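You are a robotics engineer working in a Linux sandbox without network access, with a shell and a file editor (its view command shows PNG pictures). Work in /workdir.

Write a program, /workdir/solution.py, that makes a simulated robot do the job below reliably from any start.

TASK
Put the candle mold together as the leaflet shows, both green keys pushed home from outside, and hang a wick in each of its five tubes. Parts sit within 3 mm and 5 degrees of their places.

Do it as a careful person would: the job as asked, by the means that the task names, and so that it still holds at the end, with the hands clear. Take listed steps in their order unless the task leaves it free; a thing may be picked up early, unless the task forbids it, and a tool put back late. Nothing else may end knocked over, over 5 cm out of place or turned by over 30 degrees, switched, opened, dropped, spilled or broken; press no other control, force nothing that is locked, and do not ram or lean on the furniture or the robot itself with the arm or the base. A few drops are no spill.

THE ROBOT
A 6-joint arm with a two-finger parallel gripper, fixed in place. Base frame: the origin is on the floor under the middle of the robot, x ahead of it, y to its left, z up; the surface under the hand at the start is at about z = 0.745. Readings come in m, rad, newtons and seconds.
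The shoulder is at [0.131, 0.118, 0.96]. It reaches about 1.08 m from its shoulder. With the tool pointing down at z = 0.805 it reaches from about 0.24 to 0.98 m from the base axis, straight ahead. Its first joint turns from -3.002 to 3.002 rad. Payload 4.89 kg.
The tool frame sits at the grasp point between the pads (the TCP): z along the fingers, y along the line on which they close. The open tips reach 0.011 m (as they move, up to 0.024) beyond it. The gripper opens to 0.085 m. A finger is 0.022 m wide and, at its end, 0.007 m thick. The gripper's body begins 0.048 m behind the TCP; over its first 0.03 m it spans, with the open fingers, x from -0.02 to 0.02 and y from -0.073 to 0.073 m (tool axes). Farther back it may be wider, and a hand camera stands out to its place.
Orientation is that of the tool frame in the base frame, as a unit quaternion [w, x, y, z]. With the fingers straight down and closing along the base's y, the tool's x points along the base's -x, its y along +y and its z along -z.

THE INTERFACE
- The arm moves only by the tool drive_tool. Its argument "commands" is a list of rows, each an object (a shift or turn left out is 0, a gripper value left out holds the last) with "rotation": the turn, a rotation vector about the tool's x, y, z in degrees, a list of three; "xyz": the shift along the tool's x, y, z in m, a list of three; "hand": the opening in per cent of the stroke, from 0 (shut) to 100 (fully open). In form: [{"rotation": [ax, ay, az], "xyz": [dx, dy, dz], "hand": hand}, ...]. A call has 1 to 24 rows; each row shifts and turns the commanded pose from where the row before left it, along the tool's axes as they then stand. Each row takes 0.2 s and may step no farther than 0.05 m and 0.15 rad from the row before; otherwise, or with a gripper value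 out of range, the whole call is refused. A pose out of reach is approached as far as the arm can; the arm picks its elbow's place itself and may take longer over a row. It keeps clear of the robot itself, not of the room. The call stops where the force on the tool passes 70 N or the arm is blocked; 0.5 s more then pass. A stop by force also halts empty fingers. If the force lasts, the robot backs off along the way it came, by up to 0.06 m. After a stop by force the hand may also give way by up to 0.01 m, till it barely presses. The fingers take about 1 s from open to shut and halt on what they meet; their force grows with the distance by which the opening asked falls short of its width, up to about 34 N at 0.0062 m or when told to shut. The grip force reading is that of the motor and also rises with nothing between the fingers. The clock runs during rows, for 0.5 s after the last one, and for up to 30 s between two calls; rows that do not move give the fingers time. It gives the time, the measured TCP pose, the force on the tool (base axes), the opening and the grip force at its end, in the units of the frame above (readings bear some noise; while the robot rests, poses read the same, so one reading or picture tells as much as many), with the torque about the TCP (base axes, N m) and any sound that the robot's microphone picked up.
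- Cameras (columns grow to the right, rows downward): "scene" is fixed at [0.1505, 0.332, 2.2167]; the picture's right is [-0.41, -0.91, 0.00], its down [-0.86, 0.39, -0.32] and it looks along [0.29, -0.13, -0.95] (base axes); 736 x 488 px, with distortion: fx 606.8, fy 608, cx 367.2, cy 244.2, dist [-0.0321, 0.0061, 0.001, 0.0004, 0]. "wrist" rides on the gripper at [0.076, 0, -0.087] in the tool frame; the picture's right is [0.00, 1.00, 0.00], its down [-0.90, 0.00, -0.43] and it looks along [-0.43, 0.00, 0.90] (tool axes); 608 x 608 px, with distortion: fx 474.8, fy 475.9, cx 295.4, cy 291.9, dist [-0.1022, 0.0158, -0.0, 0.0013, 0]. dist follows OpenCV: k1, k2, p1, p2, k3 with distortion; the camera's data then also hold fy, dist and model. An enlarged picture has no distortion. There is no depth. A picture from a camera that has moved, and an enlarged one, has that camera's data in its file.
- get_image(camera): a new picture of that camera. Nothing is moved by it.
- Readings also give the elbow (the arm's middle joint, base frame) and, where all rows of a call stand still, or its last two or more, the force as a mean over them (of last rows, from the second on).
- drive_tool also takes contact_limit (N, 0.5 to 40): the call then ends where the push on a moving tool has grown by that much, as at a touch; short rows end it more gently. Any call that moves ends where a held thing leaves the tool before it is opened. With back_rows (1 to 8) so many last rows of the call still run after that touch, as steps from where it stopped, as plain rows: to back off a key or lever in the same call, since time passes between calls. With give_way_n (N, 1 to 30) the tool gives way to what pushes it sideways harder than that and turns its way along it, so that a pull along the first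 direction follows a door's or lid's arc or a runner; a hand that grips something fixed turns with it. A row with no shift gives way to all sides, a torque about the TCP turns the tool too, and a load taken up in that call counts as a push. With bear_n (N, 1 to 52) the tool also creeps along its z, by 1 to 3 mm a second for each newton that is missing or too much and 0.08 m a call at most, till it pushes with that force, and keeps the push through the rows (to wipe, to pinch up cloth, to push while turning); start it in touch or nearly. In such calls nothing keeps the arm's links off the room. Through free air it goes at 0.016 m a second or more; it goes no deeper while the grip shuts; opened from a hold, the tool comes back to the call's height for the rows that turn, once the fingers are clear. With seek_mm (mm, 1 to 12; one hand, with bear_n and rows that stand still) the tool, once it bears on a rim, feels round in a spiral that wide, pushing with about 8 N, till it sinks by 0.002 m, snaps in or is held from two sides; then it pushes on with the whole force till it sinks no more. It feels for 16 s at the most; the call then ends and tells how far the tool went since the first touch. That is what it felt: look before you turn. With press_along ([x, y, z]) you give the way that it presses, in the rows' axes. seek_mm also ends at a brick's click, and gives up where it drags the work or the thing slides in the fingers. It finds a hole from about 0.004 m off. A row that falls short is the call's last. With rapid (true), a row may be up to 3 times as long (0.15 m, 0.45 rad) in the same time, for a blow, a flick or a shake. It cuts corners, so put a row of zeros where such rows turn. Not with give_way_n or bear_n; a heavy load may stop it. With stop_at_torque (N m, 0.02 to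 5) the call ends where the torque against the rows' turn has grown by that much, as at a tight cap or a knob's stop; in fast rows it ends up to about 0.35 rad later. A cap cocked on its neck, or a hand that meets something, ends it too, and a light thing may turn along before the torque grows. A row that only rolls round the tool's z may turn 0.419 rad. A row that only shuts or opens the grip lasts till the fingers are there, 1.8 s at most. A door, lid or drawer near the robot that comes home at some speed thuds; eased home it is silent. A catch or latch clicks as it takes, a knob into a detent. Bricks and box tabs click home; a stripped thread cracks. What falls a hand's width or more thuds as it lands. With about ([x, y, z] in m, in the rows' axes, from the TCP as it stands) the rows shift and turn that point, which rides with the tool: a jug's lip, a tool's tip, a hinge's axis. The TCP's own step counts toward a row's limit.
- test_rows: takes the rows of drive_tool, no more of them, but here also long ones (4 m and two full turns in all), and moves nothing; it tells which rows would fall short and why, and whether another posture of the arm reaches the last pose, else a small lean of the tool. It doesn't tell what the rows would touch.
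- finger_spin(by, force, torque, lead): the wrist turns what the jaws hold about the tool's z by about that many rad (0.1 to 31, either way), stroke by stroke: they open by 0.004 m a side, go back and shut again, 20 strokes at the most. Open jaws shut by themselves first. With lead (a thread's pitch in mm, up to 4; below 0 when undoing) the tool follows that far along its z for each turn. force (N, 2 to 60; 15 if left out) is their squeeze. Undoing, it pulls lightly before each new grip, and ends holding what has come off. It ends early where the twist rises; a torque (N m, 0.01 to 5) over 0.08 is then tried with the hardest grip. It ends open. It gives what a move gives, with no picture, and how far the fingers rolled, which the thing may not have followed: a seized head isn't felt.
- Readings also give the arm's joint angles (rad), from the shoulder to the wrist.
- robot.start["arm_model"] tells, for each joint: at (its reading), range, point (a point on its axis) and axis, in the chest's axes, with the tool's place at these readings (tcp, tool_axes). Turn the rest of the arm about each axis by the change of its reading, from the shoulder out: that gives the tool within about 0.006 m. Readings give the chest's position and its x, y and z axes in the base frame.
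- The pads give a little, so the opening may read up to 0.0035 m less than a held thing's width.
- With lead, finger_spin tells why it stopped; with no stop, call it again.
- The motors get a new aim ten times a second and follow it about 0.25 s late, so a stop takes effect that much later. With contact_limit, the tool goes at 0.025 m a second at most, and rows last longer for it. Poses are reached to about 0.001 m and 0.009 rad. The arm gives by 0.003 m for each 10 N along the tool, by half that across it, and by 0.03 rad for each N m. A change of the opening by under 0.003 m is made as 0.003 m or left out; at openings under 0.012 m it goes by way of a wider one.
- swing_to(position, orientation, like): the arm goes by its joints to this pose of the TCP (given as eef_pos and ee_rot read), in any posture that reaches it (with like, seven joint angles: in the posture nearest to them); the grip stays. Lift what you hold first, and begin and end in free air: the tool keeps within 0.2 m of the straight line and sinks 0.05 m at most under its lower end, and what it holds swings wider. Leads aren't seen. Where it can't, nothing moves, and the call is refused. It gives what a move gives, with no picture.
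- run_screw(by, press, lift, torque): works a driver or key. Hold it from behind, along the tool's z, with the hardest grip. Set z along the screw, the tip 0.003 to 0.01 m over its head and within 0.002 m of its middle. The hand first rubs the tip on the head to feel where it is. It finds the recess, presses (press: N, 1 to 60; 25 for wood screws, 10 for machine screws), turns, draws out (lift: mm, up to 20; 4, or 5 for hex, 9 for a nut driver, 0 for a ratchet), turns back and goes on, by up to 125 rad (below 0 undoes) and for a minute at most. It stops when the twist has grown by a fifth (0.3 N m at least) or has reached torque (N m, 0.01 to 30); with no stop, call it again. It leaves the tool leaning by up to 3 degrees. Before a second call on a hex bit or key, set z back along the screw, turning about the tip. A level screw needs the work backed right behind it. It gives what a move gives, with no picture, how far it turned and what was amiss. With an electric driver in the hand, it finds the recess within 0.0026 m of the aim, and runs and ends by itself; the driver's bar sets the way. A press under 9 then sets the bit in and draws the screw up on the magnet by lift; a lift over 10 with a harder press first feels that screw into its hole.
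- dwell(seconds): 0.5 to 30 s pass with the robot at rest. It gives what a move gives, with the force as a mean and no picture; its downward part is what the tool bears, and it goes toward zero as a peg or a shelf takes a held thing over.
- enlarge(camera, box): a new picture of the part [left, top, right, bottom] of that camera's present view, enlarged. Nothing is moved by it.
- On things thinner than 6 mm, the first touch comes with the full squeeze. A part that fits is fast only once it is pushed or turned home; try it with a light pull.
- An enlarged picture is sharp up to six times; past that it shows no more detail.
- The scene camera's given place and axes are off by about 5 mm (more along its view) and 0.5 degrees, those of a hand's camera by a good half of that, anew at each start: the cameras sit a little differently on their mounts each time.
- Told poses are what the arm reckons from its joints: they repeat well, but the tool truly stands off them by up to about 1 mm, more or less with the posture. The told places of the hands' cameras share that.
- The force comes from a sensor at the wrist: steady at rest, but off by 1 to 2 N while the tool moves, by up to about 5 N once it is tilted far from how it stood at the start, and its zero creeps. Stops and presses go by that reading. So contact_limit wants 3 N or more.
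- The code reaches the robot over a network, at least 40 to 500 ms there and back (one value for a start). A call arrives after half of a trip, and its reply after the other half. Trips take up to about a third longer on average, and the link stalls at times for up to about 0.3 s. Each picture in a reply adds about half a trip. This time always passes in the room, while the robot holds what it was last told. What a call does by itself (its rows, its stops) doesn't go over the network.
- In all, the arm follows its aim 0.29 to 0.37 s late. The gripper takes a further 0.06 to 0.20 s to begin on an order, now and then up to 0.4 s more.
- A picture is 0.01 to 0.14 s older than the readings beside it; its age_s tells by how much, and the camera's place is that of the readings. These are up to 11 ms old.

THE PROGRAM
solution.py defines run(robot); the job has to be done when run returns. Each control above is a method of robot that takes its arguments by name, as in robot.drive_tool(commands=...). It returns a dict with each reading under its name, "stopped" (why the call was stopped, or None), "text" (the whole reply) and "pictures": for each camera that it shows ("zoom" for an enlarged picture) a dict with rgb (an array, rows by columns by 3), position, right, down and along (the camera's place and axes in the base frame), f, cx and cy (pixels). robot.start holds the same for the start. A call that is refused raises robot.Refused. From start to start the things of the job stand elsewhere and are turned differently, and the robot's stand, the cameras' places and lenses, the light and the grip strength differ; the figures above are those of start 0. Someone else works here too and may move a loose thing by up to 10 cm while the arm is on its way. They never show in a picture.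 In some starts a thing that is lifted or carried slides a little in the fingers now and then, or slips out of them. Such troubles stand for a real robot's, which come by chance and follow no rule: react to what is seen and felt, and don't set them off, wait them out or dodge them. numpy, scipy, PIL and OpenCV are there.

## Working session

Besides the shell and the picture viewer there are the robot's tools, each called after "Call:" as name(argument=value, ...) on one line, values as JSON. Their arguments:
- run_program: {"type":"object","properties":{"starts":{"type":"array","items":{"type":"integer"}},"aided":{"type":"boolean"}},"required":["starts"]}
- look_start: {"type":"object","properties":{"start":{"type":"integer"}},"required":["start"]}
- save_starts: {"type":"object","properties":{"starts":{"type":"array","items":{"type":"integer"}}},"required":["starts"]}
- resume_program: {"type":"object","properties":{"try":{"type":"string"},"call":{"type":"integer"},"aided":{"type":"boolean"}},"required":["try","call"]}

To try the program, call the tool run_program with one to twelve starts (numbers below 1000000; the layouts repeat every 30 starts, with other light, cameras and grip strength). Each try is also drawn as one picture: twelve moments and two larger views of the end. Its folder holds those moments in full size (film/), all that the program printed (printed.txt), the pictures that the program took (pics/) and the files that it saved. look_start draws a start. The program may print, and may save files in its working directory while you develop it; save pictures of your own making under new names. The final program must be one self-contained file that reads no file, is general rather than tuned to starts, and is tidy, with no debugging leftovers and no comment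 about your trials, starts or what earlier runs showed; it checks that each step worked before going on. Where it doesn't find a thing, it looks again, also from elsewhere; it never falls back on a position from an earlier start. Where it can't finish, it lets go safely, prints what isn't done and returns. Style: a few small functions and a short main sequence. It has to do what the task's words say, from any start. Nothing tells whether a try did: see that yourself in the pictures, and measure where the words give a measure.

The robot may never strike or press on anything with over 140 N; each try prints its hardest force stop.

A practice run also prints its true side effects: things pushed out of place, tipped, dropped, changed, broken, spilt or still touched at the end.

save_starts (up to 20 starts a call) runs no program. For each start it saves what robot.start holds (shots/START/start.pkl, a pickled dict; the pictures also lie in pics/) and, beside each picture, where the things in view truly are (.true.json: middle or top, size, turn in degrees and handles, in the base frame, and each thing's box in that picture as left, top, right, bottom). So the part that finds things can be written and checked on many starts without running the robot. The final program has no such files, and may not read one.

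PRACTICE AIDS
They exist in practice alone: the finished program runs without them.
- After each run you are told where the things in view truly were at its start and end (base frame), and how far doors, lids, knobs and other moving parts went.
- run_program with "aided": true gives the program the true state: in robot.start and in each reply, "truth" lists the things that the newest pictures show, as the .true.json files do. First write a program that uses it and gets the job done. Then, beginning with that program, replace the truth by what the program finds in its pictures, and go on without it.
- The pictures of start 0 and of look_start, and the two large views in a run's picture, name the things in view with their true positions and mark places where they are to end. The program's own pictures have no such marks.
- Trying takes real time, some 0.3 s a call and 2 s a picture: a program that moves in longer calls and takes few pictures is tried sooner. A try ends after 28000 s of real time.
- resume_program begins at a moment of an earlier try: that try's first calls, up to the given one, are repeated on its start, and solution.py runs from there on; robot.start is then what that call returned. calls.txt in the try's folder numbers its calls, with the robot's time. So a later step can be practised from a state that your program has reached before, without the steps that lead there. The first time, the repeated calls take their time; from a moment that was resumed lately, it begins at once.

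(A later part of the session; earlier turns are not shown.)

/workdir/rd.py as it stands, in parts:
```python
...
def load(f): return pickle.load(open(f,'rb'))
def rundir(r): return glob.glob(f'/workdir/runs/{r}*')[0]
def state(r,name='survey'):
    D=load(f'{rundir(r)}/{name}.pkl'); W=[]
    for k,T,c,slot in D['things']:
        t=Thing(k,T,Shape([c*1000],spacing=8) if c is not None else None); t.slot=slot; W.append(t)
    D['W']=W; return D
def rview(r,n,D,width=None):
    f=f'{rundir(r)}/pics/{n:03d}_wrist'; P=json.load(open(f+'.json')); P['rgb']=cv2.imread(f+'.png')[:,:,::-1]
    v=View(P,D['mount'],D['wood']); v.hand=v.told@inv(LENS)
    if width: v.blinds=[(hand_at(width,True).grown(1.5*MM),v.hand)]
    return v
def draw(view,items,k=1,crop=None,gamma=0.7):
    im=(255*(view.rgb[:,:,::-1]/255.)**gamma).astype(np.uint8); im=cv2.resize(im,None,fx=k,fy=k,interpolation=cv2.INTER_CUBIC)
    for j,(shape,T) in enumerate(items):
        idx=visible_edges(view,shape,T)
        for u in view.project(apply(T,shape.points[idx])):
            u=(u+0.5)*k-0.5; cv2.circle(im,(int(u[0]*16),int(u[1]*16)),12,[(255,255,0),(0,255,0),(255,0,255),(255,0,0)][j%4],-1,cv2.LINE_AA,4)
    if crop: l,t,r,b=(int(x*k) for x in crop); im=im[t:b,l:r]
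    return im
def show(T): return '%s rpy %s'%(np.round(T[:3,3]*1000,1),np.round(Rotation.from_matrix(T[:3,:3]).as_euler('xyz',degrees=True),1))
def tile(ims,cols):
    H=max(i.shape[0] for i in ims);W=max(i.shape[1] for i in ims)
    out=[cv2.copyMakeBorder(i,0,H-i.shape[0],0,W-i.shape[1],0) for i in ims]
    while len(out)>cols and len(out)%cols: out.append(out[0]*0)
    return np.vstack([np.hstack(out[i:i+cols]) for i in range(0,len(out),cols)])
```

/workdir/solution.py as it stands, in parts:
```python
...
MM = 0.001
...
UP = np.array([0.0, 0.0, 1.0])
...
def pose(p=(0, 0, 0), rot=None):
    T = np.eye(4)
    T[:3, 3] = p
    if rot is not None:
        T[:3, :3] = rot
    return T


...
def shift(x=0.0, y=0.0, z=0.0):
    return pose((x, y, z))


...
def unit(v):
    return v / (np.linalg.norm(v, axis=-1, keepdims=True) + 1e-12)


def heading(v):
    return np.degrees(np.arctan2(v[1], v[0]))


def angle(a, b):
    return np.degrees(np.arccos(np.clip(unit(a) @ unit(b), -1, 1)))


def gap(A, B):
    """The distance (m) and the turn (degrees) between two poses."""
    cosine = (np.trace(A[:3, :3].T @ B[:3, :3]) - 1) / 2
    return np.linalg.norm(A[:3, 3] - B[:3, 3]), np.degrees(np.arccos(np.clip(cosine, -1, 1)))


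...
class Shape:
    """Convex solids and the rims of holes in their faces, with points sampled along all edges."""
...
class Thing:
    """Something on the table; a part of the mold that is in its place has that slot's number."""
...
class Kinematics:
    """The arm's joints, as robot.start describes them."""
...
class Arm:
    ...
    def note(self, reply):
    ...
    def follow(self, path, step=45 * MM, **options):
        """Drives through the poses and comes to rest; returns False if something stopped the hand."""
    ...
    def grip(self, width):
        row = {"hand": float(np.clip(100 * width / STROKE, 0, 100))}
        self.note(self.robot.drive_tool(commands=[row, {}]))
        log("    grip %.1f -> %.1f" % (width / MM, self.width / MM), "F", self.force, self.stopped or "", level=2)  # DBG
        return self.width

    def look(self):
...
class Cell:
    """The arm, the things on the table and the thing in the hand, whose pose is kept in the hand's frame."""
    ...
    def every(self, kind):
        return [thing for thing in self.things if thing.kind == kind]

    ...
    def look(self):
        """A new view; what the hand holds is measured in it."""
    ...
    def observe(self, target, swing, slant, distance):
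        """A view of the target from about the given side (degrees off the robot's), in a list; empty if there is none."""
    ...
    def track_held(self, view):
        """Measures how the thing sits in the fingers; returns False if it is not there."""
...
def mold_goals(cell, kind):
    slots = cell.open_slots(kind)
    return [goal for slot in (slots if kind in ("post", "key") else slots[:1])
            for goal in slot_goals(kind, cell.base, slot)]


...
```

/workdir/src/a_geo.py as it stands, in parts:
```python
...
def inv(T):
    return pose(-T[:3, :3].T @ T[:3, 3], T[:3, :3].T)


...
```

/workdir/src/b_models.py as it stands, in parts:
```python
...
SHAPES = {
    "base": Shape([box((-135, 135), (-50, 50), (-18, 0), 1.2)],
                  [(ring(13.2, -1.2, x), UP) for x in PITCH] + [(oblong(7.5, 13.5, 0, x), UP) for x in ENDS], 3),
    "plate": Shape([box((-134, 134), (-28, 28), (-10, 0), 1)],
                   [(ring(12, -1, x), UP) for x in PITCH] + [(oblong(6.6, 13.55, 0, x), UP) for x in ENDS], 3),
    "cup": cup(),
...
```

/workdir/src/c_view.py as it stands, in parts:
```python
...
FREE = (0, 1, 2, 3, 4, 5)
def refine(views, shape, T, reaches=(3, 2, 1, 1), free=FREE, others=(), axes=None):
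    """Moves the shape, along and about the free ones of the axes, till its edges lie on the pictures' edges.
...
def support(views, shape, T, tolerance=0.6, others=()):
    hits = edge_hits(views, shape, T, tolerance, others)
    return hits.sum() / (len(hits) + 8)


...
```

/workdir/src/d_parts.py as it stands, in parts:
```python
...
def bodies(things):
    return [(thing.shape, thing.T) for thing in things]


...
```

```bash
cd /workdir && cat src/h_work.py src/y_main.py src/z_debug.py build.sh rd.py pv.py
```

```text
# ---------------------------------------------------------------- picking and placing

def pick(cell, plan):
    """Takes the thing, lifts it over everything and checks that it is in the fingers."""
    arm, thing, (_, G, width) = cell.arm, plan.thing, plan.grasp
    thing.T = thing.T @ plan.spin
    *low, top = plan.way
    near = top - HEADROOM + 35 * MM * UP

    def at(offset):
        return pose(offset) @ thing.T @ G

    arm.grip(width + SLACK)
    cell.travel(at(top))
    cell.check(thing)
    arm.go(at(near), step=20 * MM)
    cell.check(thing)
    for offset, before in zip([*low[::-1], np.zeros(3)], [top, *low[::-1]]):
        cell.way_back.append(at(before))
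        if not arm.follow([at(offset)], 5 * MM, contact_limit=6):
            cell.forget(thing)
            raise Trouble(f"the fingers met something on their way to the {thing.kind}")
    reading = arm.grip(width - (3.5 if thing.kind == "cup" else 7) * MM)
    log("  gripped %.1f of %.1f" % (reading / MM, width / MM), level=1)  # DBG
    if not -5.5 * MM < reading - width < 2.5 * MM:
        cell.forget(thing)
        raise Trouble(f"the fingers did not close on the {thing.kind}")
    cell.things.remove(thing)
    cell.held, cell.width, thing.T = thing, width, inv(G)
    cell.rise()
    cell.look()


def push_home(cell, goal, nudge):
    """Feels the held thing into its seat; returns whether it got there."""
    arm = cell.arm
    seat = pose(nudge) @ goal.T @ inv(cell.held.T)
    back = unit(goal.entry) if goal.slides else UP
    arm.go(pose(goal.entry + (goal.depth + 4 * MM) * UP) @ seat, step=8 * MM)
    cell.way_back = [pose(goal.entry) @ seat] * goal.slides
    free = not goal.slides or arm.follow(cell.way_back, 2 * MM, contact_limit=5)
    if free and (goal.slides or goal.depth > 20 * MM):
        free = arm.follow([pose(8 * MM * back) @ seat], 4 * MM, contact_limit=6)
    if free:
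        beyond = 0 if goal.drop and not goal.slides else 2.5 * MM
        arm.follow([pose(-beyond * back) @ seat], 1.5 * MM, contact_limit=6)
    short = (arm.hand[:3, 3] - seat[:3, 3]) @ back
    log("  home: short by %.1f" % (short / MM), "F", arm.force, "stopped" if arm.stopped else "", level=1)  # DBG
    return short < 2.5 * MM


def sight(cell, goal):
    """Measures the held thing and the goal's anchor afresh; returns False if that had to be searched for."""
    view = cell.look()
    if goal.anchor is None or cell.track_anchor(goal.anchor, view):
        return True
    cell.find_again(goal.anchor)
    return False


def place(cell, goals):
    """Sets the held thing down at the best of the goals and checks that it stays there."""
    arm, thing = cell.arm, cell.held

    def over(height):
        return pose(goal.entry + height * UP) @ goal.T @ inv(thing.T)

    for nudge in np.array([(0, 0, 0), (0, 0, 0), (1.5, 0, 0), (-1.5, 0, 0), (0, 1.5, 0), (0, -1.5, 0)]) * MM:
        grasp = thing.T
        _, goal = best_goal(cell.room(), goals, inv(grasp), cell.width, 6)
        if goal is None:
            raise Trouble(f"the {thing.kind} cannot be set down as it sits in the fingers")
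        hover = goal.depth + (30 if goal.slides else 18) * MM
        if np.linalg.norm((arm.hand - over(0))[:2]) > 0.1 or gap(arm.hand, over(hover))[0] > 0.1:
            if thing.kind == "plate":
                aside = -0.15 * goal.T[:3, 1] * np.sign(goal.T[:3, 1] @ goal.T[:3, 3])
                cell.travel(pose(aside) @ over(HEADROOM[2]))
                if not sight(cell, goal):
                    continue
            cell.travel(over(HEADROOM[2]))
            if not sight(cell, goal):
                continue
        arm.go(*cell.way_back, over(hover), step=20 * MM)
        cell.way_back = []
        if not sight(cell, goal) or place_cost(cell.room(), goal, over(0) if not goal.slides else goal.T @ inv(thing.T), cell.width, 6) > 6:
            continue
        if push_home(cell, goal, nudge):
            return release(cell, goal)
    raise Trouble(f"the {thing.kind} does not go in")


def release(cell, goal):
    arm, thing = cell.arm, cell.held
    cell.held, cell.way_back, thing.T = None, [], shift(z=-goal.drop) @ goal.T
    cell.things.append(thing)
    arm.grip(cell.width + RELEASE)
    arm.go(shift(z=45 * MM) @ arm.aim, step=10 * MM)
    cell.check(thing)
    log("  set down", describe(thing), (inv(cell.base.T) @ thing.T)[:3, 3] / MM)  # DBG
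    cell.claim(thing)
    cell.rise()


# ---------------------------------------------------------------- choosing what to do next

def mold_goals(cell, kind):
    slots = cell.open_slots(kind)
    return [goal for slot in (slots if kind in ("post", "key") else slots[:1])
            for goal in slot_goals(kind, cell.base, slot)]


def rack_goals(cell, kind):
    """The empty holes of the rack for tubes or for wicks."""
    tray = cell.every(f"{kind} tray")[0]
    seats = [shift(0, y * MM, (4 if kind == "tube" else 98) * MM) for y in RACK]
    empty = [seat for seat in seats
             if all(np.linalg.norm((thing.middle - (tray.T @ seat)[:3, 3])[:2]) > 30 * MM for thing in cell.things if thing.loose)]
    return [Goal(kind, tray, seat @ spin, 0, DEPTH[kind], drop)
            for seat in empty for spin in spins(kind)[::2] for drop in DROPS.get(kind, (0,))]


def table_goals(cell, kind, upright):
    """Places on the barest part of the table, between the trays' fronts and the robot."""
    left, right = (cell.every(tray)[0].T for tray in SUPPLIES)
    spots = np.vstack([np.linspace(apply(left, (x, 0.1, 0)), apply(right, (x, -0.1, 0)), 25)
                       for x in np.arange(-0.32, -0.1, 0.03)])
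    room = np.min([thing.shape.distance(apply(inv(thing.T), spots)) for thing in cell.things], axis=0)
    merit = room.clip(None, 0.12) + np.linalg.norm(spots[:, :2], axis=1).clip(None, 0.48) * 0.3
    spot = spots[(merit - 0.02 * np.linalg.norm(spots - cell.base.middle, axis=1)).argmax()]
    goals = []
    for rest in [np.eye(4)] if upright else map(lambda turned: turn(*turned), LYING[kind]):
        corners = apply(rest, SHAPES[kind].corners)
        seat = pose(-corners.mean(0) * (1, 1, 0) + (cell.floor - corners[:, 2].min()) * UP) @ rest
        goals += [Goal(kind, None, shift(*spot[:2]) @ turn("z", yaw) @ seat) for yaw in range(0, 360, 30)]
    return goals


def parking(cell, kind):
    """Places where a thing of this kind is out of the way and easy to take again."""
    return rack_goals(cell, kind) if kind in ("tube", "wick") else table_goals(cell, kind, True)


def clear_round(cell, thing, goals):
    """A plan that takes away one of the thing's neighbours, best one that stands in the way."""
    neighbours = sorted((other for other in cell.things if other.loose and other is not thing and not other.parked
                         and other.kind not in ("plate", "wick") and np.linalg.norm((other.middle - thing.middle)[:2]) < 0.12),
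                        key=lambda other: np.linalg.norm((other.middle - thing.middle)[:2]) - other.shape.radius)[:4]
    for count in (1, 2):
        for group in itertools.combinations(neighbours, count):
            if plan_move(cell.room(thing, *group), thing, goals, 1.2):
                for other in group:
                    plan = plan_move(cell.room(other), other, parking(cell, other.kind), 1.8)
                    if plan:
                        return plan
    return None


def choose(cell, kind):
    """The plan for the next move that brings a thing of this kind nearer to the mold."""
    loose = sorted((thing for thing in cell.every(kind) if thing.loose), key=lambda thing: not thing.upright)
    home, stand, lie = mold_goals(cell, kind), parking(cell, kind), table_goals(cell, kind, False)

    def move(goals, budget):
        return lambda thing: plan_move(cell.room(thing), thing, goals, budget)

    def unless_parked(tactic):
        return lambda thing: None if thing.parked and thing.upright else tactic(thing)

    tactics = [move(home, 0.5), move(home, 1.6 if kind in ("tube", "post", "plate") else 0.9),
               unless_parked(move(stand, 1.2)), lambda thing: clear_round(cell, thing, home + stand + lie),
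               move(home, 3), unless_parked(move(stand, 3)), move(lie, 3)]
    for number, tactic in enumerate(tactics):
        for thing in loose:
            plan = tactic(thing)
            if plan:
                log("tactic", number)  # DBG
                return plan
    raise Trouble(f"no {kind} can be taken")


def recover(cell):
    """Ends with an empty hand over the table."""
    if cell.held:
        cell.rise()
        cell.look()
        place(cell, parking(cell, cell.held.kind) + table_goals(cell, cell.held.kind, False))
    else:
        cell.arm.grip(cell.arm.width + SLACK * (cell.arm.width < cell.width + 4 * MM))
        cell.rise()


def assemble(cell):
    """Builds the mold step by step, and goes back to a step whose parts are not in their places."""
    last, troubles, shaken = "cup", 0, False
    for _ in range(70):
        kind = next((kind for kind in SLOTS if cell.open_slots(kind)), None)
        try:
            if shaken:
                recover(cell)
                cell.search(SLOTS)
                shaken = False
            elif kind != last:
                cell.inspect()
                last = kind
            elif kind is None:
                return
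            else:
                cell.search([kind])
                plan = choose(cell, kind)
                log("plan", describe(plan.thing), "cost %.2f" % plan.cost, "tip", apply(plan.grasp.G, (0, 0, fingertip(plan.grasp.width))) / MM, "slant %.0f" % angle(plan.grasp.G[:3, 2], -UP), "way", len(plan.way))  # DBG
                pick(cell, plan)
                place(cell, plan.goals)
                plan.thing.parked = True
        except Trouble as trouble:
            print("Trouble:", trouble)
            log("TROUBLE", trouble)  # DBG
            dump(cell, "trouble%d" % troubles)  # DBG
            troubles, shaken = troubles + 1, True
            if troubles > 6:
                return


def run(robot):
    cell = Cell(robot)
    cell.survey()
    cell.search(SLOTS)
    dump(cell, "survey")  # DBG
    assemble(cell)
    dump(cell, "end")  # DBG
    print({kind: len(cell.open_slots(kind)) for kind in SLOTS})


import pickle, time
LEVEL_SHOWN = 2
LOGF = open("log.txt", "w")
CALLS = [0]
T0 = time.time()
np.set_printoptions(precision=1, suppress=True, linewidth=200)
def log(*a, level=0):
    print(*a, *(["[%.0fs #%d]" % (time.time() - T0, CALLS[0])] if level == 0 else []), flush=True, file=LOGF)
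def describe(t):
    return "%s %s tilt %.0f slot %s" % (t.kind, np.round(t.middle / MM).astype(int).tolist(), angle(t.T[:3, 2], UP), t.slot)
def dump(cell, name):
    pickle.dump(dict(things=[(t.kind, t.T, t.shape.solids[0] if t.kind == "cloth" else None, t.slot) for t in cell.things],
                     held=cell.held and (cell.held.kind, cell.held.T), mount=cell.arm.mount, wood=cell.arm.wood, floor=cell.floor,
                     hand=cell.arm.hand, width=cell.arm.width), open(name + ".pkl", "wb"))
#!/bin/bash
# build.sh      -> debug build of solution.py;   build.sh final -> without '# DBG' lines and z_debug.py
cd /workdir
if [ "$1" = final ]; then cat src/[a-y]_*.py | grep -v '# DBG$' > solution.py; else cat src/[a-z]_*.py "$@" > solution.py; fi
python3 -c "import ast;ast.parse(open('/workdir/solution.py').read())"; python3 -m pyflakes solution.py 2>/dev/null
# helpers for looking into a run offline
import glob,json,os,sys
for f in sorted(glob.glob('/workdir/src/[a-z]_*.py')): exec(open(f).read())
np.set_printoptions(precision=2,suppress=True,linewidth=200)
def load(f): return pickle.load(open(f,'rb'))
def rundir(r): return glob.glob(f'/workdir/runs/{r}*')[0]
def state(r,name='survey'):
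    D=load(f'{rundir(r)}/{name}.pkl'); W=[]
    for k,T,c,slot in D['things']:
        t=Thing(k,T,Shape([c*1000],spacing=8) if c is not None else None); t.slot=slot; W.append(t)
    D['W']=W; return D
def rview(r,n,D,width=None):
    f=f'{rundir(r)}/pics/{n:03d}_wrist'; P=json.load(open(f+'.json')); P['rgb']=cv2.imread(f+'.png')[:,:,::-1]
    v=View(P,D['mount'],D['wood']); v.hand=v.told@inv(LENS)
    if width: v.blinds=[(hand_at(width,True).grown(1.5*MM),v.hand)]
    return v
def draw(view,items,k=1,crop=None,gamma=0.7):
    im=(255*(view.rgb[:,:,::-1]/255.)**gamma).astype(np.uint8); im=cv2.resize(im,None,fx=k,fy=k,interpolation=cv2.INTER_CUBIC)
    for j,(shape,T) in enumerate(items):
        idx=visible_edges(view,shape,T)
        for u in view.project(apply(T,shape.points[idx])):
            u=(u+0.5)*k-0.5; cv2.circle(im,(int(u[0]*16),int(u[1]*16)),12,[(255,255,0),(0,255,0),(255,0,255),(255,0,0)][j%4],-1,cv2.LINE_AA,4)
    if crop: l,t,r,b=(int(x*k) for x in crop); im=im[t:b,l:r]
    return im
def show(T): return '%s rpy %s'%(np.round(T[:3,3]*1000,1),np.round(Rotation.from_matrix(T[:3,:3]).as_euler('xyz',degrees=True),1))
def tile(ims,cols):
    H=max(i.shape[0] for i in ims);W=max(i.shape[1] for i in ims)
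    out=[cv2.copyMakeBorder(i,0,H-i.shape[0],0,W-i.shape[1],0) for i in ims]
    while len(out)>cols and len(out)%cols: out.append(out[0]*0)
    return np.vstack([np.hstack(out[i:i+cols]) for i in range(0,len(out),cols)])
import sys,glob,cv2,numpy as np
# pv.py run n1 n2 ... [crop=l,t,r,b] [k=scale] -> v/a.png
run=sys.argv[1]; a=dict(x.split('=') for x in sys.argv[2:] if '=' in x); ns=[int(x) for x in sys.argv[2:] if '=' not in x]
fs=sorted(glob.glob(f'/workdir/runs/{run}/pics/*wrist.png')); ims=[]
for n in ns:
    f=fs[n] if n<0 else [f for f in fs if int(f.split('/')[-1].split('_')[0])==n][0]
    im=cv2.imread(f); im=(255*(im/255.)**0.7).astype(np.uint8)
    if 'crop' in a: l,t,r,b=map(int,a['crop'].split(',')); im=im[t:b,l:r]
    k=float(a.get('k',1)); im=cv2.resize(im,None,fx=k,fy=k,interpolation=cv2.INTER_CUBIC if k>1 else cv2.INTER_AREA)
    cv2.putText(im,f.split('/')[-1][:4],(3,14),0,0.5,(0,255,255),1); ims.append(im)
c=int(a.get('cols',3))
while len(ims)>c and len(ims)%c: ims.append(ims[0]*0)
cv2.imwrite('/workdir/v/a.png',np.vstack([np.hstack(ims[i:i+c]) for i in range(0,len(ims),c)]))
```

```bash
cd /workdir && grep -n "plan key" runs/011_start5/log.txt | head -3; awk '/plan plate/{f=1} f' runs/011_start5/log.txt | cut -c1-200 | head -130
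```

```text
431:plan key [143, 665, 754] tilt 0 slot None cost 0.41 tip [-13.7   0.    3.5] slant 0 way 1 [778s #251]
521:plan key [594, 252, 755] tilt 0 slot None cost 0.44 tip [-13.7   0.    3.5] slant 0 way 1 [906s #308]
609:plan key [391, 323, 755] tilt 0 slot None cost 0.33 tip [-13.7   0.    3.5] slant 0 way 1 [1044s #363]
plan plate [682, 394, 771] tilt 0 slot None cost 0.86 tip [ 0.   0.6 -7.7] slant 12 way 2 [704s #222]
    grip 69.2 -> 69.9 F [-0.8 -0.4 -0.1] 
    drive 19  off [ 0.2  0.7 -0. ] 0.17 F [0.3 1.2 0.6] 
    look #225
  track plate [0.1 0.4 0. ] 0.1 deg, score 1.41
    drive 10  off [ 0.4  0.7 -0.4] 0.17 F [-0.9  0.3  0.8] 
    look #227
  track plate [ 0.  -0.5  0. ] 0.0 deg, score 1.37
    drive 8 {'contact_limit': 6} off [ 0.4  0.3 -1. ] 0.16 F [-0.3  1.2  1.4] 
    drive 17 {'contact_limit': 6} off [ 0.1  0.3 -0.5] 0.16 F [-0.5  0.4  0.7] 
    grip 50.2 -> 56.7 F [-0.7  0.4  0.5] 
  gripped 56.7 of 57.2
    drive 12  off [ 0.7  0.4 -0.5] 0.16 F [-0.6  1.1  0.1] 
    drive 20  off [ 0.5  0.  -0.5] 0.16 F [0.1 0.4 0.2] 
    look #233
  held plate [ 0.5  0.1 -1.4] [1.9 0.6 0.2] score 1.21 3
    drive 24  off [-0.3 -0.4  0.1] 0.16 F [ 0.3 -0.2 -0.9] 
    drive 3  off [-0.6 -0.5  0.5] 0.17 F [ 0.1 -0.2 -1.4] 
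    look #236
  held plate [-1.2 -0.2  0.8] [-1.7  0.1  0.1] score 1.19 3
  anchor base [-0.6 -0.7  0. ] 0.08 deg 137 0.80
    drive 9  off [ 0.1 -0.8  0.7] 0.23 F [-0.2  0.4 -0.3] 
    look #238
  held plate [-0.1  0.   0.1] [-0.7 -0.  -0.1] score 1.23 3
  anchor base [0. 0. 0.] 0.13 deg 0 0.00
    drive 9  off [-0.2  0.1 -0.2] 0.35 F [-1.4 -0.6 -0.4] 
    look #240
  held plate [ 0.  -0.   0.1] [-0.2 -0.1 -0. ] score 1.18 3
  anchor base [-0.2  0.1  0. ] 0.13 deg 55 1.00
    drive 3  off [-0.4  0.1  0.1] 0.19 F [-0.2 -0.7 -0.2] 
    drive 9 {'contact_limit': 6} off [-0.5  0.5 -0.1] 0.19 F [-1.   0.1 -0.8] 
    drive 8 {'contact_limit': 6} off [0.  1.  2.7] 0.19 F [-0.3 -0.1  0.6] stopped in row 8: the force on the tool changed by as much as was aske
  home: short by 0.2 F [-0.3 -0.1  0.6] stopped
    grip 65.2 -> 65.7 F [-1.  -0.3  0. ] 
    drive 8  off [0.2 0.2 0. ] 0.00 F [-1.1 -0.1  0.5] 
    look #246
  track plate [-0.1  1.1  0. ] 0.2 deg, score 1.41
  set down plate [447, 590, 848] tilt 0 slot None [ 0.8  0.8 90. ] [765s #246]
    drive 5  off [-0.1  0.1  0. ] 0.01 F [-1.   0.4 -0.2] 
    drive 20  off [-0.3  0.4  0.1] 0.15 F [0.3 0.8 0.4] 
    look #249
    drive 15  off [ 0.7  0.3 -0.1] 0.34 F [-0.4  0.  -0.1] 
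    look #251
  anchor plate [0.2 0.1 0. ] 0.15 deg 404 0.99
  anchor plate [-0.3  0.7  0. ] 0.24 deg 383 0.87
  inspect cup 0 [1.2]
  inspect cup 1 [1.18]
  inspect cup 2 [1.1]
  inspect cup 3 [1.12]
  inspect cup 4 [1.15]
  inspect post 1 [1.29]
  inspect post 0 [1.34]
  inspect plate 0 [1.45, 1.35]
tactic 0 [778s #251]
plan key [143, 665, 754] tilt 0 slot None cost 0.41 tip [-13.7   0.    3.5] slant 0 way 1 [778s #251]
    grip 26.0 -> 25.5 F [-0.2  0.1 -0.1] 
    drive 24  off [-0.1 -0.3  0.3] 0.24 F [-0.6 -0.9  0.3] 
    drive 7  off [-0.2  0.4  0.5] 0.12 F [-1.   0.3  0.6] 
    look #255
  track key [-0.2 -0.4  0. ] 0.5 deg, score 1.42
    drive 10  off [ 0.  -0.2  0.1] 0.10 F [-0.7  0.9  1.1] 
    look #257
  track key [-0.5 -1.   0. ] 0.2 deg, score 1.38
    drive 9 {'contact_limit': 6} off [-0.2  0.   0. ] 0.26 F [-0.2  0.9  1. ] 
    grip 7.0 -> 14.1 F [-0.2  0.6  1.1] 
  gripped 14.1 of 14.0
    drive 20  off [-0.1  0.  -0.6] 0.26 F [-1.5 -0.8  1.3] 
    look #261
  held key [ 0.6  0.1 -1. ] [-0.   0.7 -0. ] score 1.35 3
    drive 24  off [ 0.7  0.3 -0.5] 0.27 F [-1.   0.4 -0.1] 
    drive 3  off [ 0.6  0.4 -0.4] 0.31 F [-1.3  0.1  0. ] 
    look #264
  held key [ 0.2  0.1 -0.3] [ 0.  -0.2 -0. ] score 1.21 3
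  anchor plate [ 0.6 -0.4  0. ] 0.40 deg 165 1.00
    drive 10  off [-0.1  0.1 -0.5] 0.55 F [-0.3  0.4  0.9] 
    look #266
  held key [-0.1 -0.1  0.1] [0. 0. 0.] score 1.09 108
  anchor plate [-0.6  0.8  0. ] 0.70 deg 42 0.93
    drive 5  off [ 0.2  0.2 -0.7] 0.54 F [-0.9  0.9  0.3] 
    drive 3 {'contact_limit': 5} off [0.1 0.3 0.2] 0.57 F [-1.2 -0.1  3.7] 
    drive 6 {'contact_limit': 6} off [-0.2 -0.1  2.6] 0.62 F [-1.8 -1.7  6.9] 
    drive 8 {'contact_limit': 6} off [-2.7 -4.3  3.2] 0.54 F [-2.6 -0.7  5.1] stopped in row 7: the force on the tool changed by as much as was aske
  home: short by 2.6 F [-2.6 -0.7  5.1] stopped
    drive 7  off [-0.1  0.5 -3.2] 0.68 F [-0.3  0.  -0.2] 
    look #272
  held key [ 0.3 -0.  -0.4] [ 0.  -0.1 -0. ] score 1.10 3
  anchor plate [0.7 1.3 0. ] 0.80 deg 34 0.88
    drive 4  off [-0.2  0.5 -0.4] 0.58 F [-0.9 -0.1 -0.1] 
    drive 3 {'contact_limit': 5} off [0.1 0.  1. ] 0.67 F [-1.1  0.6  2.9] 
    drive 6 {'contact_limit': 6} off [-4.3 -5.9  1. ] 0.73 F [-0.8  0.3  0.8] stopped in row 5: the force on the tool changed by as much as was aske
  home: short by 15.3 F [-0.8  0.3  0.8] stopped
    drive 6  off [ 0.3  0.5 -1. ] 0.94 F [-1.2  0.1 -0.3] 
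    look #277
  held key [-0.2 -0.   0.2] [ 0.  -0.1 -0. ] score 1.24 3
  anchor plate [0.3 0.7 0. ] 0.83 deg 33 0.94
    drive 5  off [ 0.8  0.5 -0.9] 0.84 F [-1.3  0.3  0.5] 
    drive 3 {'contact_limit': 5} off [0.5 0.6 0.6] 0.54 F [-1.9 -0.6  3.2] 
    drive 6 {'contact_limit': 6} off [-0.5 -0.6  2.9] 0.56 F [-1.5  0.1  1.5] stopped in row 6: the force on the tool changed by as much as was aske
  home: short by 8.8 F [-1.5  0.1  1.5] stopped
    drive 6  off [-0.1 -0.8 -0.6] 0.60 F [-0.2 -0.1 -0.2] 
    look #282
  held key [-0.1 -0.   0.1] [ 0.  -0.1 -0. ] score 1.09 108
  anchor plate [-0.1  0.9  0. ] 0.70 deg 35 0.97
    drive 5  off [-0.5  0.1  0.1] 0.65 F [-0.6 -0.6  0.4] 
    drive 4 {'contact_limit': 5} off [-0.5  0.1  0.5] 0.56 F [-0.7  0.1  0.7] 
    drive 6 {'contact_limit': 6} off [ -8.1 -10.5   0.1] 0.56 F [-1.   0.8  0.6] stopped in row 4: the force on the tool changed by as much as was aske
  home: short by 21.3 F [-1.   0.8  0.6] stopped
    drive 6  off [-0.2  0.2 -0. ] 0.61 F [-0.9  1.  -0.4] 
    look #287
  held key [-0.  -0.  -0.1] [ 0.  -0.3  0. ] score 1.11 3
  anchor plate [0.2 0.7 0. ] 0.77 deg 36 0.94
    drive 5  off [-0.3 -0.3 -0.4] 0.61 F [-0.7 -0.1  0.2] 
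    drive 3 {'contact_limit': 5} off [-0.2 -0.1  0.3] 0.61 F [-0.8  0.3  1.9] 
    drive 6 {'contact_limit': 6} off [-6.2 -8.2  1. ] 0.61 F [-0.5  0.3  0.7] stopped in row 4: the force on the tool changed by as much as was aske
  home: short by 18.2 F [-0.5  0.3  0.7] stopped
    drive 6  off [ 0.1  0.2 -1.1] 0.68 F [-0.2  0.3  0.1] 
    look #292
  held key [ 0. -0.  0.] [-0.   0.2  0. ] score 1.26 3
  anchor plate [0.3 0.8 0. ] 0.74 deg 35 0.97
    drive 5  off [-0.4 -0.4 -0.3] 0.52 F [-1.2  0.6  1.5] 
    drive 3 {'contact_limit': 5} off [-0.4  0.5  0.4] 0.53 F [-0.9  1.1  2.7] 
    drive 6 {'contact_limit': 6} off [-7.9 -9.9  0.7] 0.52 F [-0.3  0.4  0.4] stopped in row 4: the force on the tool changed by as much as was aske
  home: short by 20.7 F [-0.3  0.4  0.4] stopped
TROUBLE the key does not go in [881s #295]
    drive 4  off [0.6 0.3 0.2] 0.61 F [-0.5  2.1  4.8] 
    drive 7  off [ 0.6 -0.2 -1.1] 0.52 F [-0.6  0.9  0.9] 
    look #298
  held key [-0.1 -0.   0.1] [ 0.  -0.4 -0. ] score 1.14 3
    drive 7  off [ 0.4  0.1 -0.8] 0.29 F [-0.8  0.4  0.8] 
    look #300
```

```bash
cd /workdir && export OMP_NUM_THREADS=1 && python3 pv.py 011_start5 261 266 272 crop=150,130,450,480 k=1.6 cols=3 && cat runs/011_start5/calls.txt | sed -n 262,274p | cut -c1-200; ls runs/011_start5 runs/011_start5/film
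```

```text
runs/011_start5:
calls.txt
end.pkl
film
film.png
log.txt
pics
printed.txt
solution.py
survey.pkl
trouble0.pkl
trouble1.pkl
trouble2.pkl
trouble3.pkl
trouble4.pkl
trouble5.pkl
trouble6.pkl

runs/011_start5/film:
00_0s.png
01_33s.png
02_60s.png
03_117s.png
04_150s.png
05_188s.png
06_245s.png
07_327s.png
08_417s.png
09_594s.png
10_736s.png
11_878s.pngTraceback (most recent call last):
  File "/workdir/pv.py", line 6, in <module>
    f=fs[n] if n<0 else [f for f in fs if int(f.split('/')[-1].split('_')[0])==n][0]
                        ~~~~~~~~~~~~~~~~~~~~~~~~~~~~~~~~~~~~~~~~~~~~~~~~~~~~~~~~~^^^
IndexError: list index out of range
```

View /workdir/v/a.png

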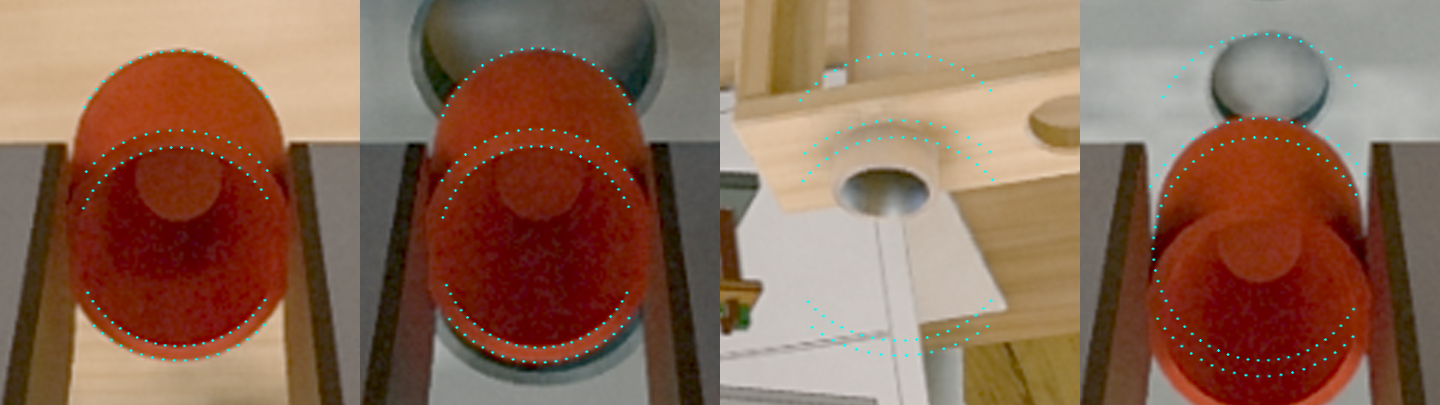

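```bash
cd /workdir && ls runs/011_start5/pics | grep png | tr '\n' ' '; echo; wc -l runs/011_start5/calls.txt; sed -n 1,3p runs/011_start5/calls.txt | cut -c1-250;  tail -3 runs/011_start5/calls.txt | cut -c1-250
```

```text
000_scene.png 000_wrist.png 002_wrist.png 005_wrist.png 007_wrist.png 010_wrist.png 012_wrist.png 015_wrist.png 017_wrist.png 021_wrist.png 023_wrist.png 026_wrist.png 029_wrist.png 032_wrist.png 034_wrist.png 037_wrist.png 039_wrist.png 042_wrist.png 045_wrist.png 047_wrist.png 052_wrist.png 054_wrist.png 060_wrist.png 062_wrist.png 065_wrist.png 071_wrist.png 076_wrist.png 078_wrist.png 083_wrist.png 086_wrist.png 088_wrist.png 094_wrist.png 099_wrist.png 101_wrist.png 106_wrist.png 109_wrist.png 111_wrist.png 117_wrist.png 122_wrist.png 124_wrist.png 129_wrist.png 131_wrist.png 133_wrist.png 139_wrist.png 144_wrist.png 146_wrist.png 150_wrist.png 153_wrist.png 155_wrist.png 160_wrist.png 165_wrist.png 167_wrist.png 172_wrist.png 176_wrist.png 178_wrist.png 180_wrist.png 182_wrist.png 187_wrist.png 189_wrist.png 193_wrist.png 197_wrist.png 199_wrist.png 204_wrist.png 208_wrist.png 210_wrist.png 214_wrist.png 216_wrist.png 221_wrist.png 223_wrist.png 225_wrist.png 230_wrist.png 236_wrist.png 238_wrist.png 242_wrist.png 246_wrist.png 248_wrist.png 253_wrist.png 256_wrist.png 258_wrist.png 262_wrist.png 264_wrist.png 270_wrist.png 274_wrist.png 276_wrist.png 278_wrist.png 284_wrist.png 287_wrist.png 289_wrist.png 294_wrist.png 296_wrist.png 300_wrist.png 303_wrist.png 305_wrist.png 312_wrist.png 317_wrist.png 322_wrist.png 327_wrist.png 333_wrist.png 339_wrist.png 341_wrist.png 343_wrist.png 348_wrist.png 353_wrist.png 355_wrist.png 359_wrist.png 362_wrist.png 364_wrist.png 369_wrist.png 375_wrist.png 380_wrist.png 385_wrist.png 390_wrist.png 396_wrist.png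 399_wrist.png 401_wrist.png 406_wrist.png 410_wrist.png 412_wrist.png 416_wrist.png 418_wrist.png 420_wrist.png 426_wrist.png 433_wrist.png 436_wrist.png 438_wrist.png 440_wrist.png 442_wrist.png 446_wrist.png 448_wrist.png 452_wrist.png 453_wrist.png 
406 runs/011_start5/calls.txt
1 3.4 s drive_tool
2 3.6 s get_image
3 6.9 s drive_tool
404 876.0 s drive_tool
405 876.2 s get_image
406 877.9 s get_image
```

```bash
cd /workdir && grep -c get_image runs/011_start5/calls.txt; ls runs/011_start5/pics/*wrist.png | wc -l; grep -c "look #" runs/011_start5/log.txt; grep "look #" runs/011_start5/log.txt | tr -d ' look\n' | cut -c1-400; echo; grep get_image runs/011_start5/calls.txt | cut -d' ' -f1 | tr '\n' ' ' | cut -c1-400; cat runs/011_start5/pics/300_wrist.json
```

```text
129
130
129
#3#5#7#9#11#13#15#18#20#22#24#26#28#30#32#34#36#38#41#43#47#49#51#56#60#62#66#68#70#75#79#81#85#87#89#94#98#100#104#106#108#113#117#119#123#125#127#132#136#138#143#146#148#150#152#156#158#162#165#167#172#175#177#181#183#187#189#191#196#201#203#207#210#212#217#220#222#225#227#233#236#238#240#246#249#251#255#257#261#264#266#272#277#282#287#292#298#300#302#307#311#313#317#320#322#327#332#337#342#347#

2 4 6 8 10 12 14 17 19 21 23 25 27 29 31 33 35 37 40 42 46 48 50 55 59 61 65 67 69 74 78 80 84 86 88 93 97 99 103 105 107 112 116 118 122 124 126 131 135 137 142 145 147 149 151 155 157 161 164 166 171 174 176 180 182 186 188 190 195 200 202 206 209 211 216 219 221 224 226 232 235 237 239 245 248 250 254 256 260 263 265 271 276 281 286 291 297 299 301 306 310 312 316 319 321 326 331 336 341 346 35
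{"position": [0.2006, 0.7386, 1.023], "right": [0.7864, -0.6176, -0.0008], "down": [-0.5569, -0.7096, 0.4315], "along": [-0.2671, -0.339, -0.9021], "f": 474.8, "cx": 295.4, "cy": 291.9, "fy": 475.9, "dist": [-0.1022, 0.0158, -0.0, 0.0013, 0], "model": "radial", "age_s": 0.11}
```

```bash
cd /workdir && python3 - <<'E'
import re
s=open('rd.py').read()
s=s.replace("""    f=f'{rundir(r)}/pics/{n:03d}_wrist'; P=""","""    f=picfile(r,n)[:-4]; P=""")
s+='''
def picfile(r,n):
    d=rundir(r); calls=[int(l.split()[0]) for l in open(d+'/calls.txt') if 'get_image' in l]
    fs=sorted(glob.glob(d+'/pics/*wrist.png'),key=lambda f:int(os.path.basename(f).split('_')[0]))
    m=dict(zip(calls[::-1],fs[::-1])); return m[n] if n in m else m[n-1]
'''
open('rd.py','w').write(s)
open('pv.py','w').write('''exec(open('/workdir/rd.py').read())
# pv.py run n1 n2 ... [crop=l,t,r,b] [k=scale] -> v/a.png   (n = call number of the get_image)
run=sys.argv[1]; a=dict(x.split('=') for x in sys.argv[2:] if '=' in x); ns=[int(x) for x in sys.argv[2:] if '=' not in x]; ims=[]
for n in ns:
    im=cv2.imread(picfile(run,n)); im=(255*(im/255.)**0.7).astype(np.uint8)
    if 'crop' in a: l,t,r,b=map(int,a['crop'].split(',')); im=im[t:b,l:r]
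    k=float(a.get('k',1)); im=cv2.resize(im,None,fx=k,fy=k,interpolation=cv2.INTER_CUBIC if k>1 else cv2.INTER_AREA)
    cv2.putText(im,str(n),(3,14),0,0.5,(0,255,255),1); ims.append(im)
cv2.imwrite('/workdir/v/a.png',tile(ims,int(a.get('cols',3))))
''')
s=open('src/z_debug.py').read()
s=s.replace('CALLS = [0]','CALLS = [-1]').replace('LOGF = open("log.txt", "w")','LOGF = open("log.txt", "a")')
open('src/z_debug.py','w').write(s)
E
cat > x2.py <<'E'
exec(open('/workdir/rd.py').read())
D=state('011','trouble0'); W=D['W']
ims=[]
for n in (260,265,271):
    v=rview('011',n,D,0.0141)
    items=[(SHAPES['key'],v.hand@D['held'][1])]+[(t.shape,t.T) for t in W if t.slot is not None and t.kind in('post','plate')]
    ims.append(draw(v,items,1.5,(140,60,460,520)))
cv2.imwrite('v/a.png',tile(ims,3))
print(show(D['held'][1]))
E
python3 x2.py; rm -f log.txt
```

```text
[ 3.4  0.  35.4] rpy [180.  15.   0.]
```

View /workdir/v/a.png

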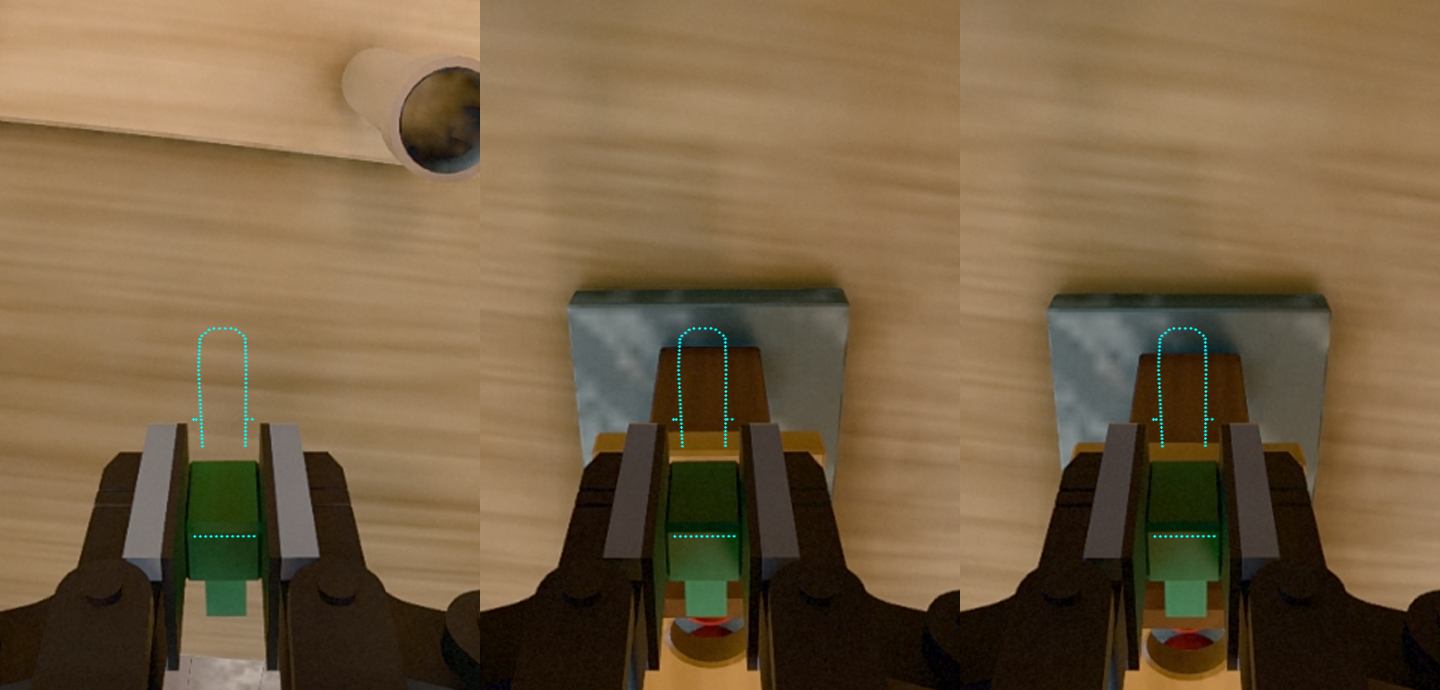

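```bash
cd /workdir && grep TROUBLE runs/011_start5/log.txt; sed -i "s/'trouble0'/'trouble2'/; s/1.5,(140,60,460,520)/2.2,(190,220,410,520)/" x2.py && cat >> x2.py <<'E'
base=[t for t in W if t.kind=='base'][0]
vs=[rview('011',n,D,0.0657) for n in (248,250)]
for t in W:
    if t.kind in('base','plate','post') and (t.slot is not None or t is base):
        oth=bodies(o for o in W if o is not t)
        T=refine(vs,t.shape,t.T,(3,2,1,0.7),FREE,oth); print(t.kind,show(inv(base.T)@T),support(vs,t.shape,T,others=oth))
print(show(base.T),D['floor'])
E
python3 x2.py
```

```text
TROUBLE the hand was stopped: stopped in row 4: the held thing left the tool; the commanded pose is now the measured one [480s #141]
TROUBLE the cup is no longer in the fingers [486s #143]
TROUBLE the key does not go in [881s #295]
TROUBLE the key does not go in [1015s #350]
TROUBLE a key is not where it was [1105s #388]
TROUBLE the key cannot be set down as it sits in the fingers [1154s #406]
TROUBLE the key cannot be set down as it sits in the fingers [1157s #407]
[-12.9   0.   26.6] rpy [180.   -0.1 180. ]
base [0.2 0.3 1.4] rpy [-0.6 -0.4 -0.1] 0.83411217
post [107.7   0.4   1.6] rpy [ 0.1 -0.1 -0.1] 0.80841184
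post [-107.3    0.9    0.5] rpy [ 0.  -0.1 -0.3] 0.88704664
plate [-0.2  0.6 90.8] rpy [ 0.6  0.  -0.1] 0.9144453
[447.4 589.6 762.6] rpy [ 0.   0.  53.1] 0.7445596336613202
```

View /workdir/v/a.png

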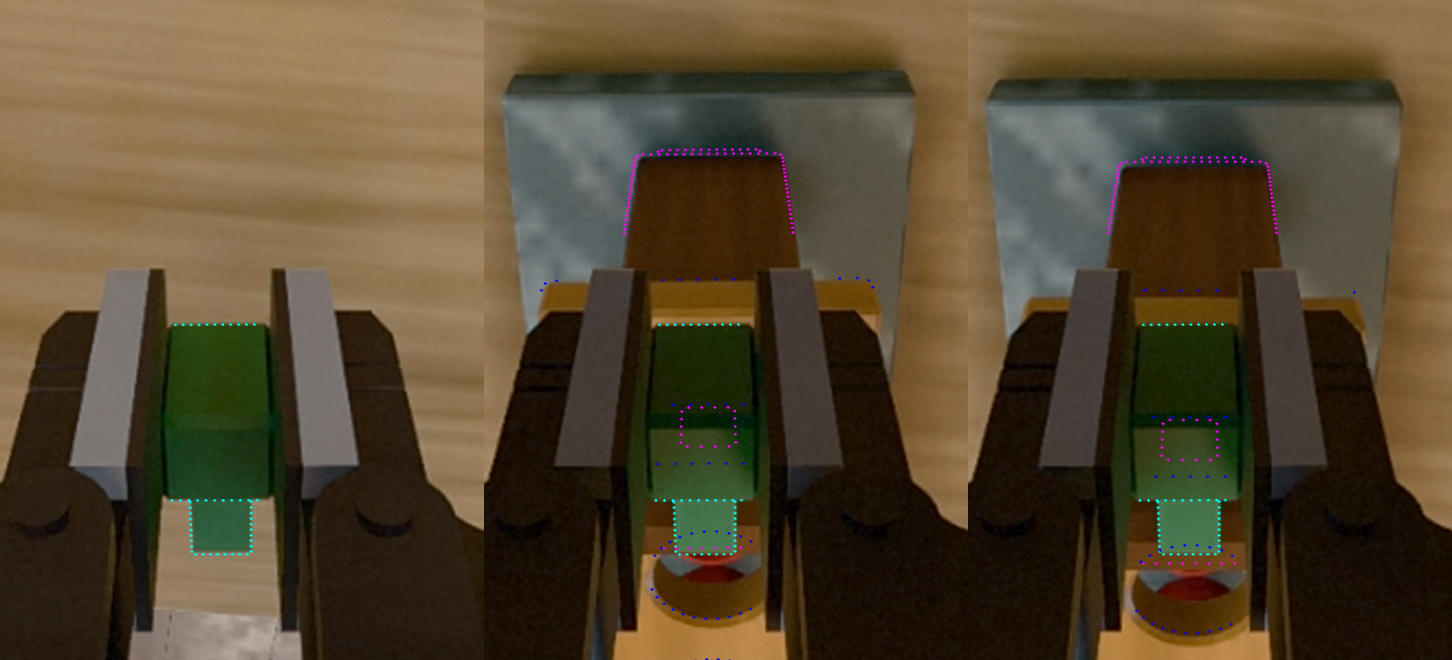

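```bash
cd /workdir && cat > src/z_debug.py <<'E'


import base64, pickle, time, zlib
LOGF = open("log.txt", "a")
CALLS = [-1]
T0 = time.time()
np.set_printoptions(precision=1, suppress=True, linewidth=200)
def log(*a, level=0):
    print(*a, *(["[%.0fs #%d]" % (time.time() - T0, CALLS[0])] if level == 0 else []), flush=True, file=LOGF)
def describe(t):
    return "%s %s tilt %.0f slot %s" % (t.kind, np.round(t.middle / MM).astype(int).tolist(), angle(t.T[:3, 2], UP), t.slot)
def dump(cell, name=None):
    pickle.dump(dict(things=[(t.kind, t.T, t.shape.solids[0] if t.kind == "cloth" else None, t.slot) for t in cell.things],
                     parked=[t.parked for t in cell.things], joints=vars(cell.arm.joints), offsets=cell.arm.offsets[-12:], aim=cell.arm.aim,
                     held=cell.held and (cell.held.kind, cell.held.T), mount=cell.arm.mount, wood=cell.arm.wood, floor=cell.floor,
                     hand=cell.arm.hand, width=cell.arm.width, grip=cell.width, way_back=cell.way_back, clues=cell.clues, call=CALLS[0]),
                open((name or "s%03d" % CALLS[0]) + ".pkl", "wb"))
def restore(robot, text):
    D = pickle.loads(zlib.decompress(base64.b64decode(text)))
    Kinematics.__init__ = lambda self, start: vars(self).update(D["joints"])
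    cell = Cell(robot)
    arm = cell.arm
    arm.mount, arm.wood, arm.offsets = D["mount"], D["wood"], D["offsets"]
    arm.note(robot.start)
    arm.aim = D["aim"] if D["aim"] is not None else arm.hand
    CALLS[0] = D["call"]
    for (k, T, c, slot), parked in zip(D["things"], D["parked"]):
        t = Thing(k, T, Shape([c * 1000], spacing=8) if c is not None else None)
        t.slot, t.parked = slot, parked
        cell.things.append(t)
    cell.base, cell.floor, cell.width, cell.way_back, cell.clues = cell.every("base")[0], D["floor"], D["grip"], D["way_back"], D["clues"]
    cell.held = D["held"] and Thing(*D["held"])
    return cell
E
cat > mkres.py <<'E'
# mkres.py RUN DUMP [script.py]: builds solution.py so that it goes on from that dump
import sys,glob,pickle,zlib,base64,subprocess,numpy as np
exec(open('/workdir/rd.py').read())
d=rundir(sys.argv[1]); D=load(f'{d}/{sys.argv[2]}.pkl')
if 'joints' not in D:
    st=load('shots/%s/start.pkl'%d.split('start')[-1]); D.update(joints=vars(Kinematics(st)),parked=[False]*len(D['things']),offsets=[np.zeros(6)],aim=None,grip=D['width'],way_back=[],clues=[],call=0)
text=base64.b64encode(zlib.compress(pickle.dumps(D))).decode()
body=open(sys.argv[3]).read() if len(sys.argv)>3 else 'def go(cell):\n    work(cell)\n'
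open('v/resume.py','w').write('\n'+body+f'\ndef run(robot):\n    go(restore(robot, "{text}"))\n')
subprocess.run(['./build.sh','v/resume.py']); print(d.split('/')[-1],'call',D['call'])
E
cat > x3.py <<'E'
def go(cell):
    arm = cell.arm
    arm.offsets = []
    v = arm.look(); arm.aim = arm.hand
    cell.track_held(v)
    goals = mold_goals(cell, "key")
    goal = min(goals, key=lambda g: gap(g.T @ inv(cell.held.T), arm.hand)[1])
    goal.drop = 0
    seat = goal.T @ inv(cell.held.T)
    back = unit(goal.entry)
    def rel(): return "x %.1f y %.1f z %.1f | F %.1f %.1f %.1f" % (*(goal.T[:3,:3].T @ (arm.hand[:3,3]-seat[:3,3]) / MM), *(goal.T[:3,:3].T @ arm.force))
    arm.go(pose(26 * MM * back + 7 * MM * UP) @ seat, step=8 * MM); log(rel())
    arm.follow([pose(26 * MM * back - 3 * MM * UP) @ seat], 0.7 * MM, contact_limit=3); log("touch", rel())
    z = arm.hand[2, 3] - seat[2, 3] + 0.8 * MM
    arm.go(pose(26 * MM * back + (z + 2 * MM) * UP) @ seat, step=2 * MM); log(rel())
    for x in (24, 20, 16, 12, 8, 6, 4, 2.5, 1, -0.5, -2):
        ok = arm.follow([pose(x * MM * back + z * UP) @ seat], 1.5 * MM, contact_limit=15)
        r = arm.robot.dwell(seconds=0.5); arm.note(r)
        log(x, rel(), r["text"][-200:].replace("\n", " ") if x < 5 else "")
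        if not ok: break
    arm.look()
    arm.grip(0.024)
    arm.go(shift(z=0.05) @ arm.hand, step=10 * MM)
    cell.held = None
    arm.look()
    arm.go(shift(z=0.08) @ arm.hand, step=10 * MM)
    across = (heading(cell.base.T[:3, 1]) - heading(cell.base.middle) + 90) % 180 - 90
    cell.observe(goal.T[:3, 3], across, 45, 0.25)
    cell.observe(goal.T[:3, 3], across, 5, 0.25)
E
python3 mkres.py 011 trouble2 x3.py
```

```text
011_start5 call 0
```

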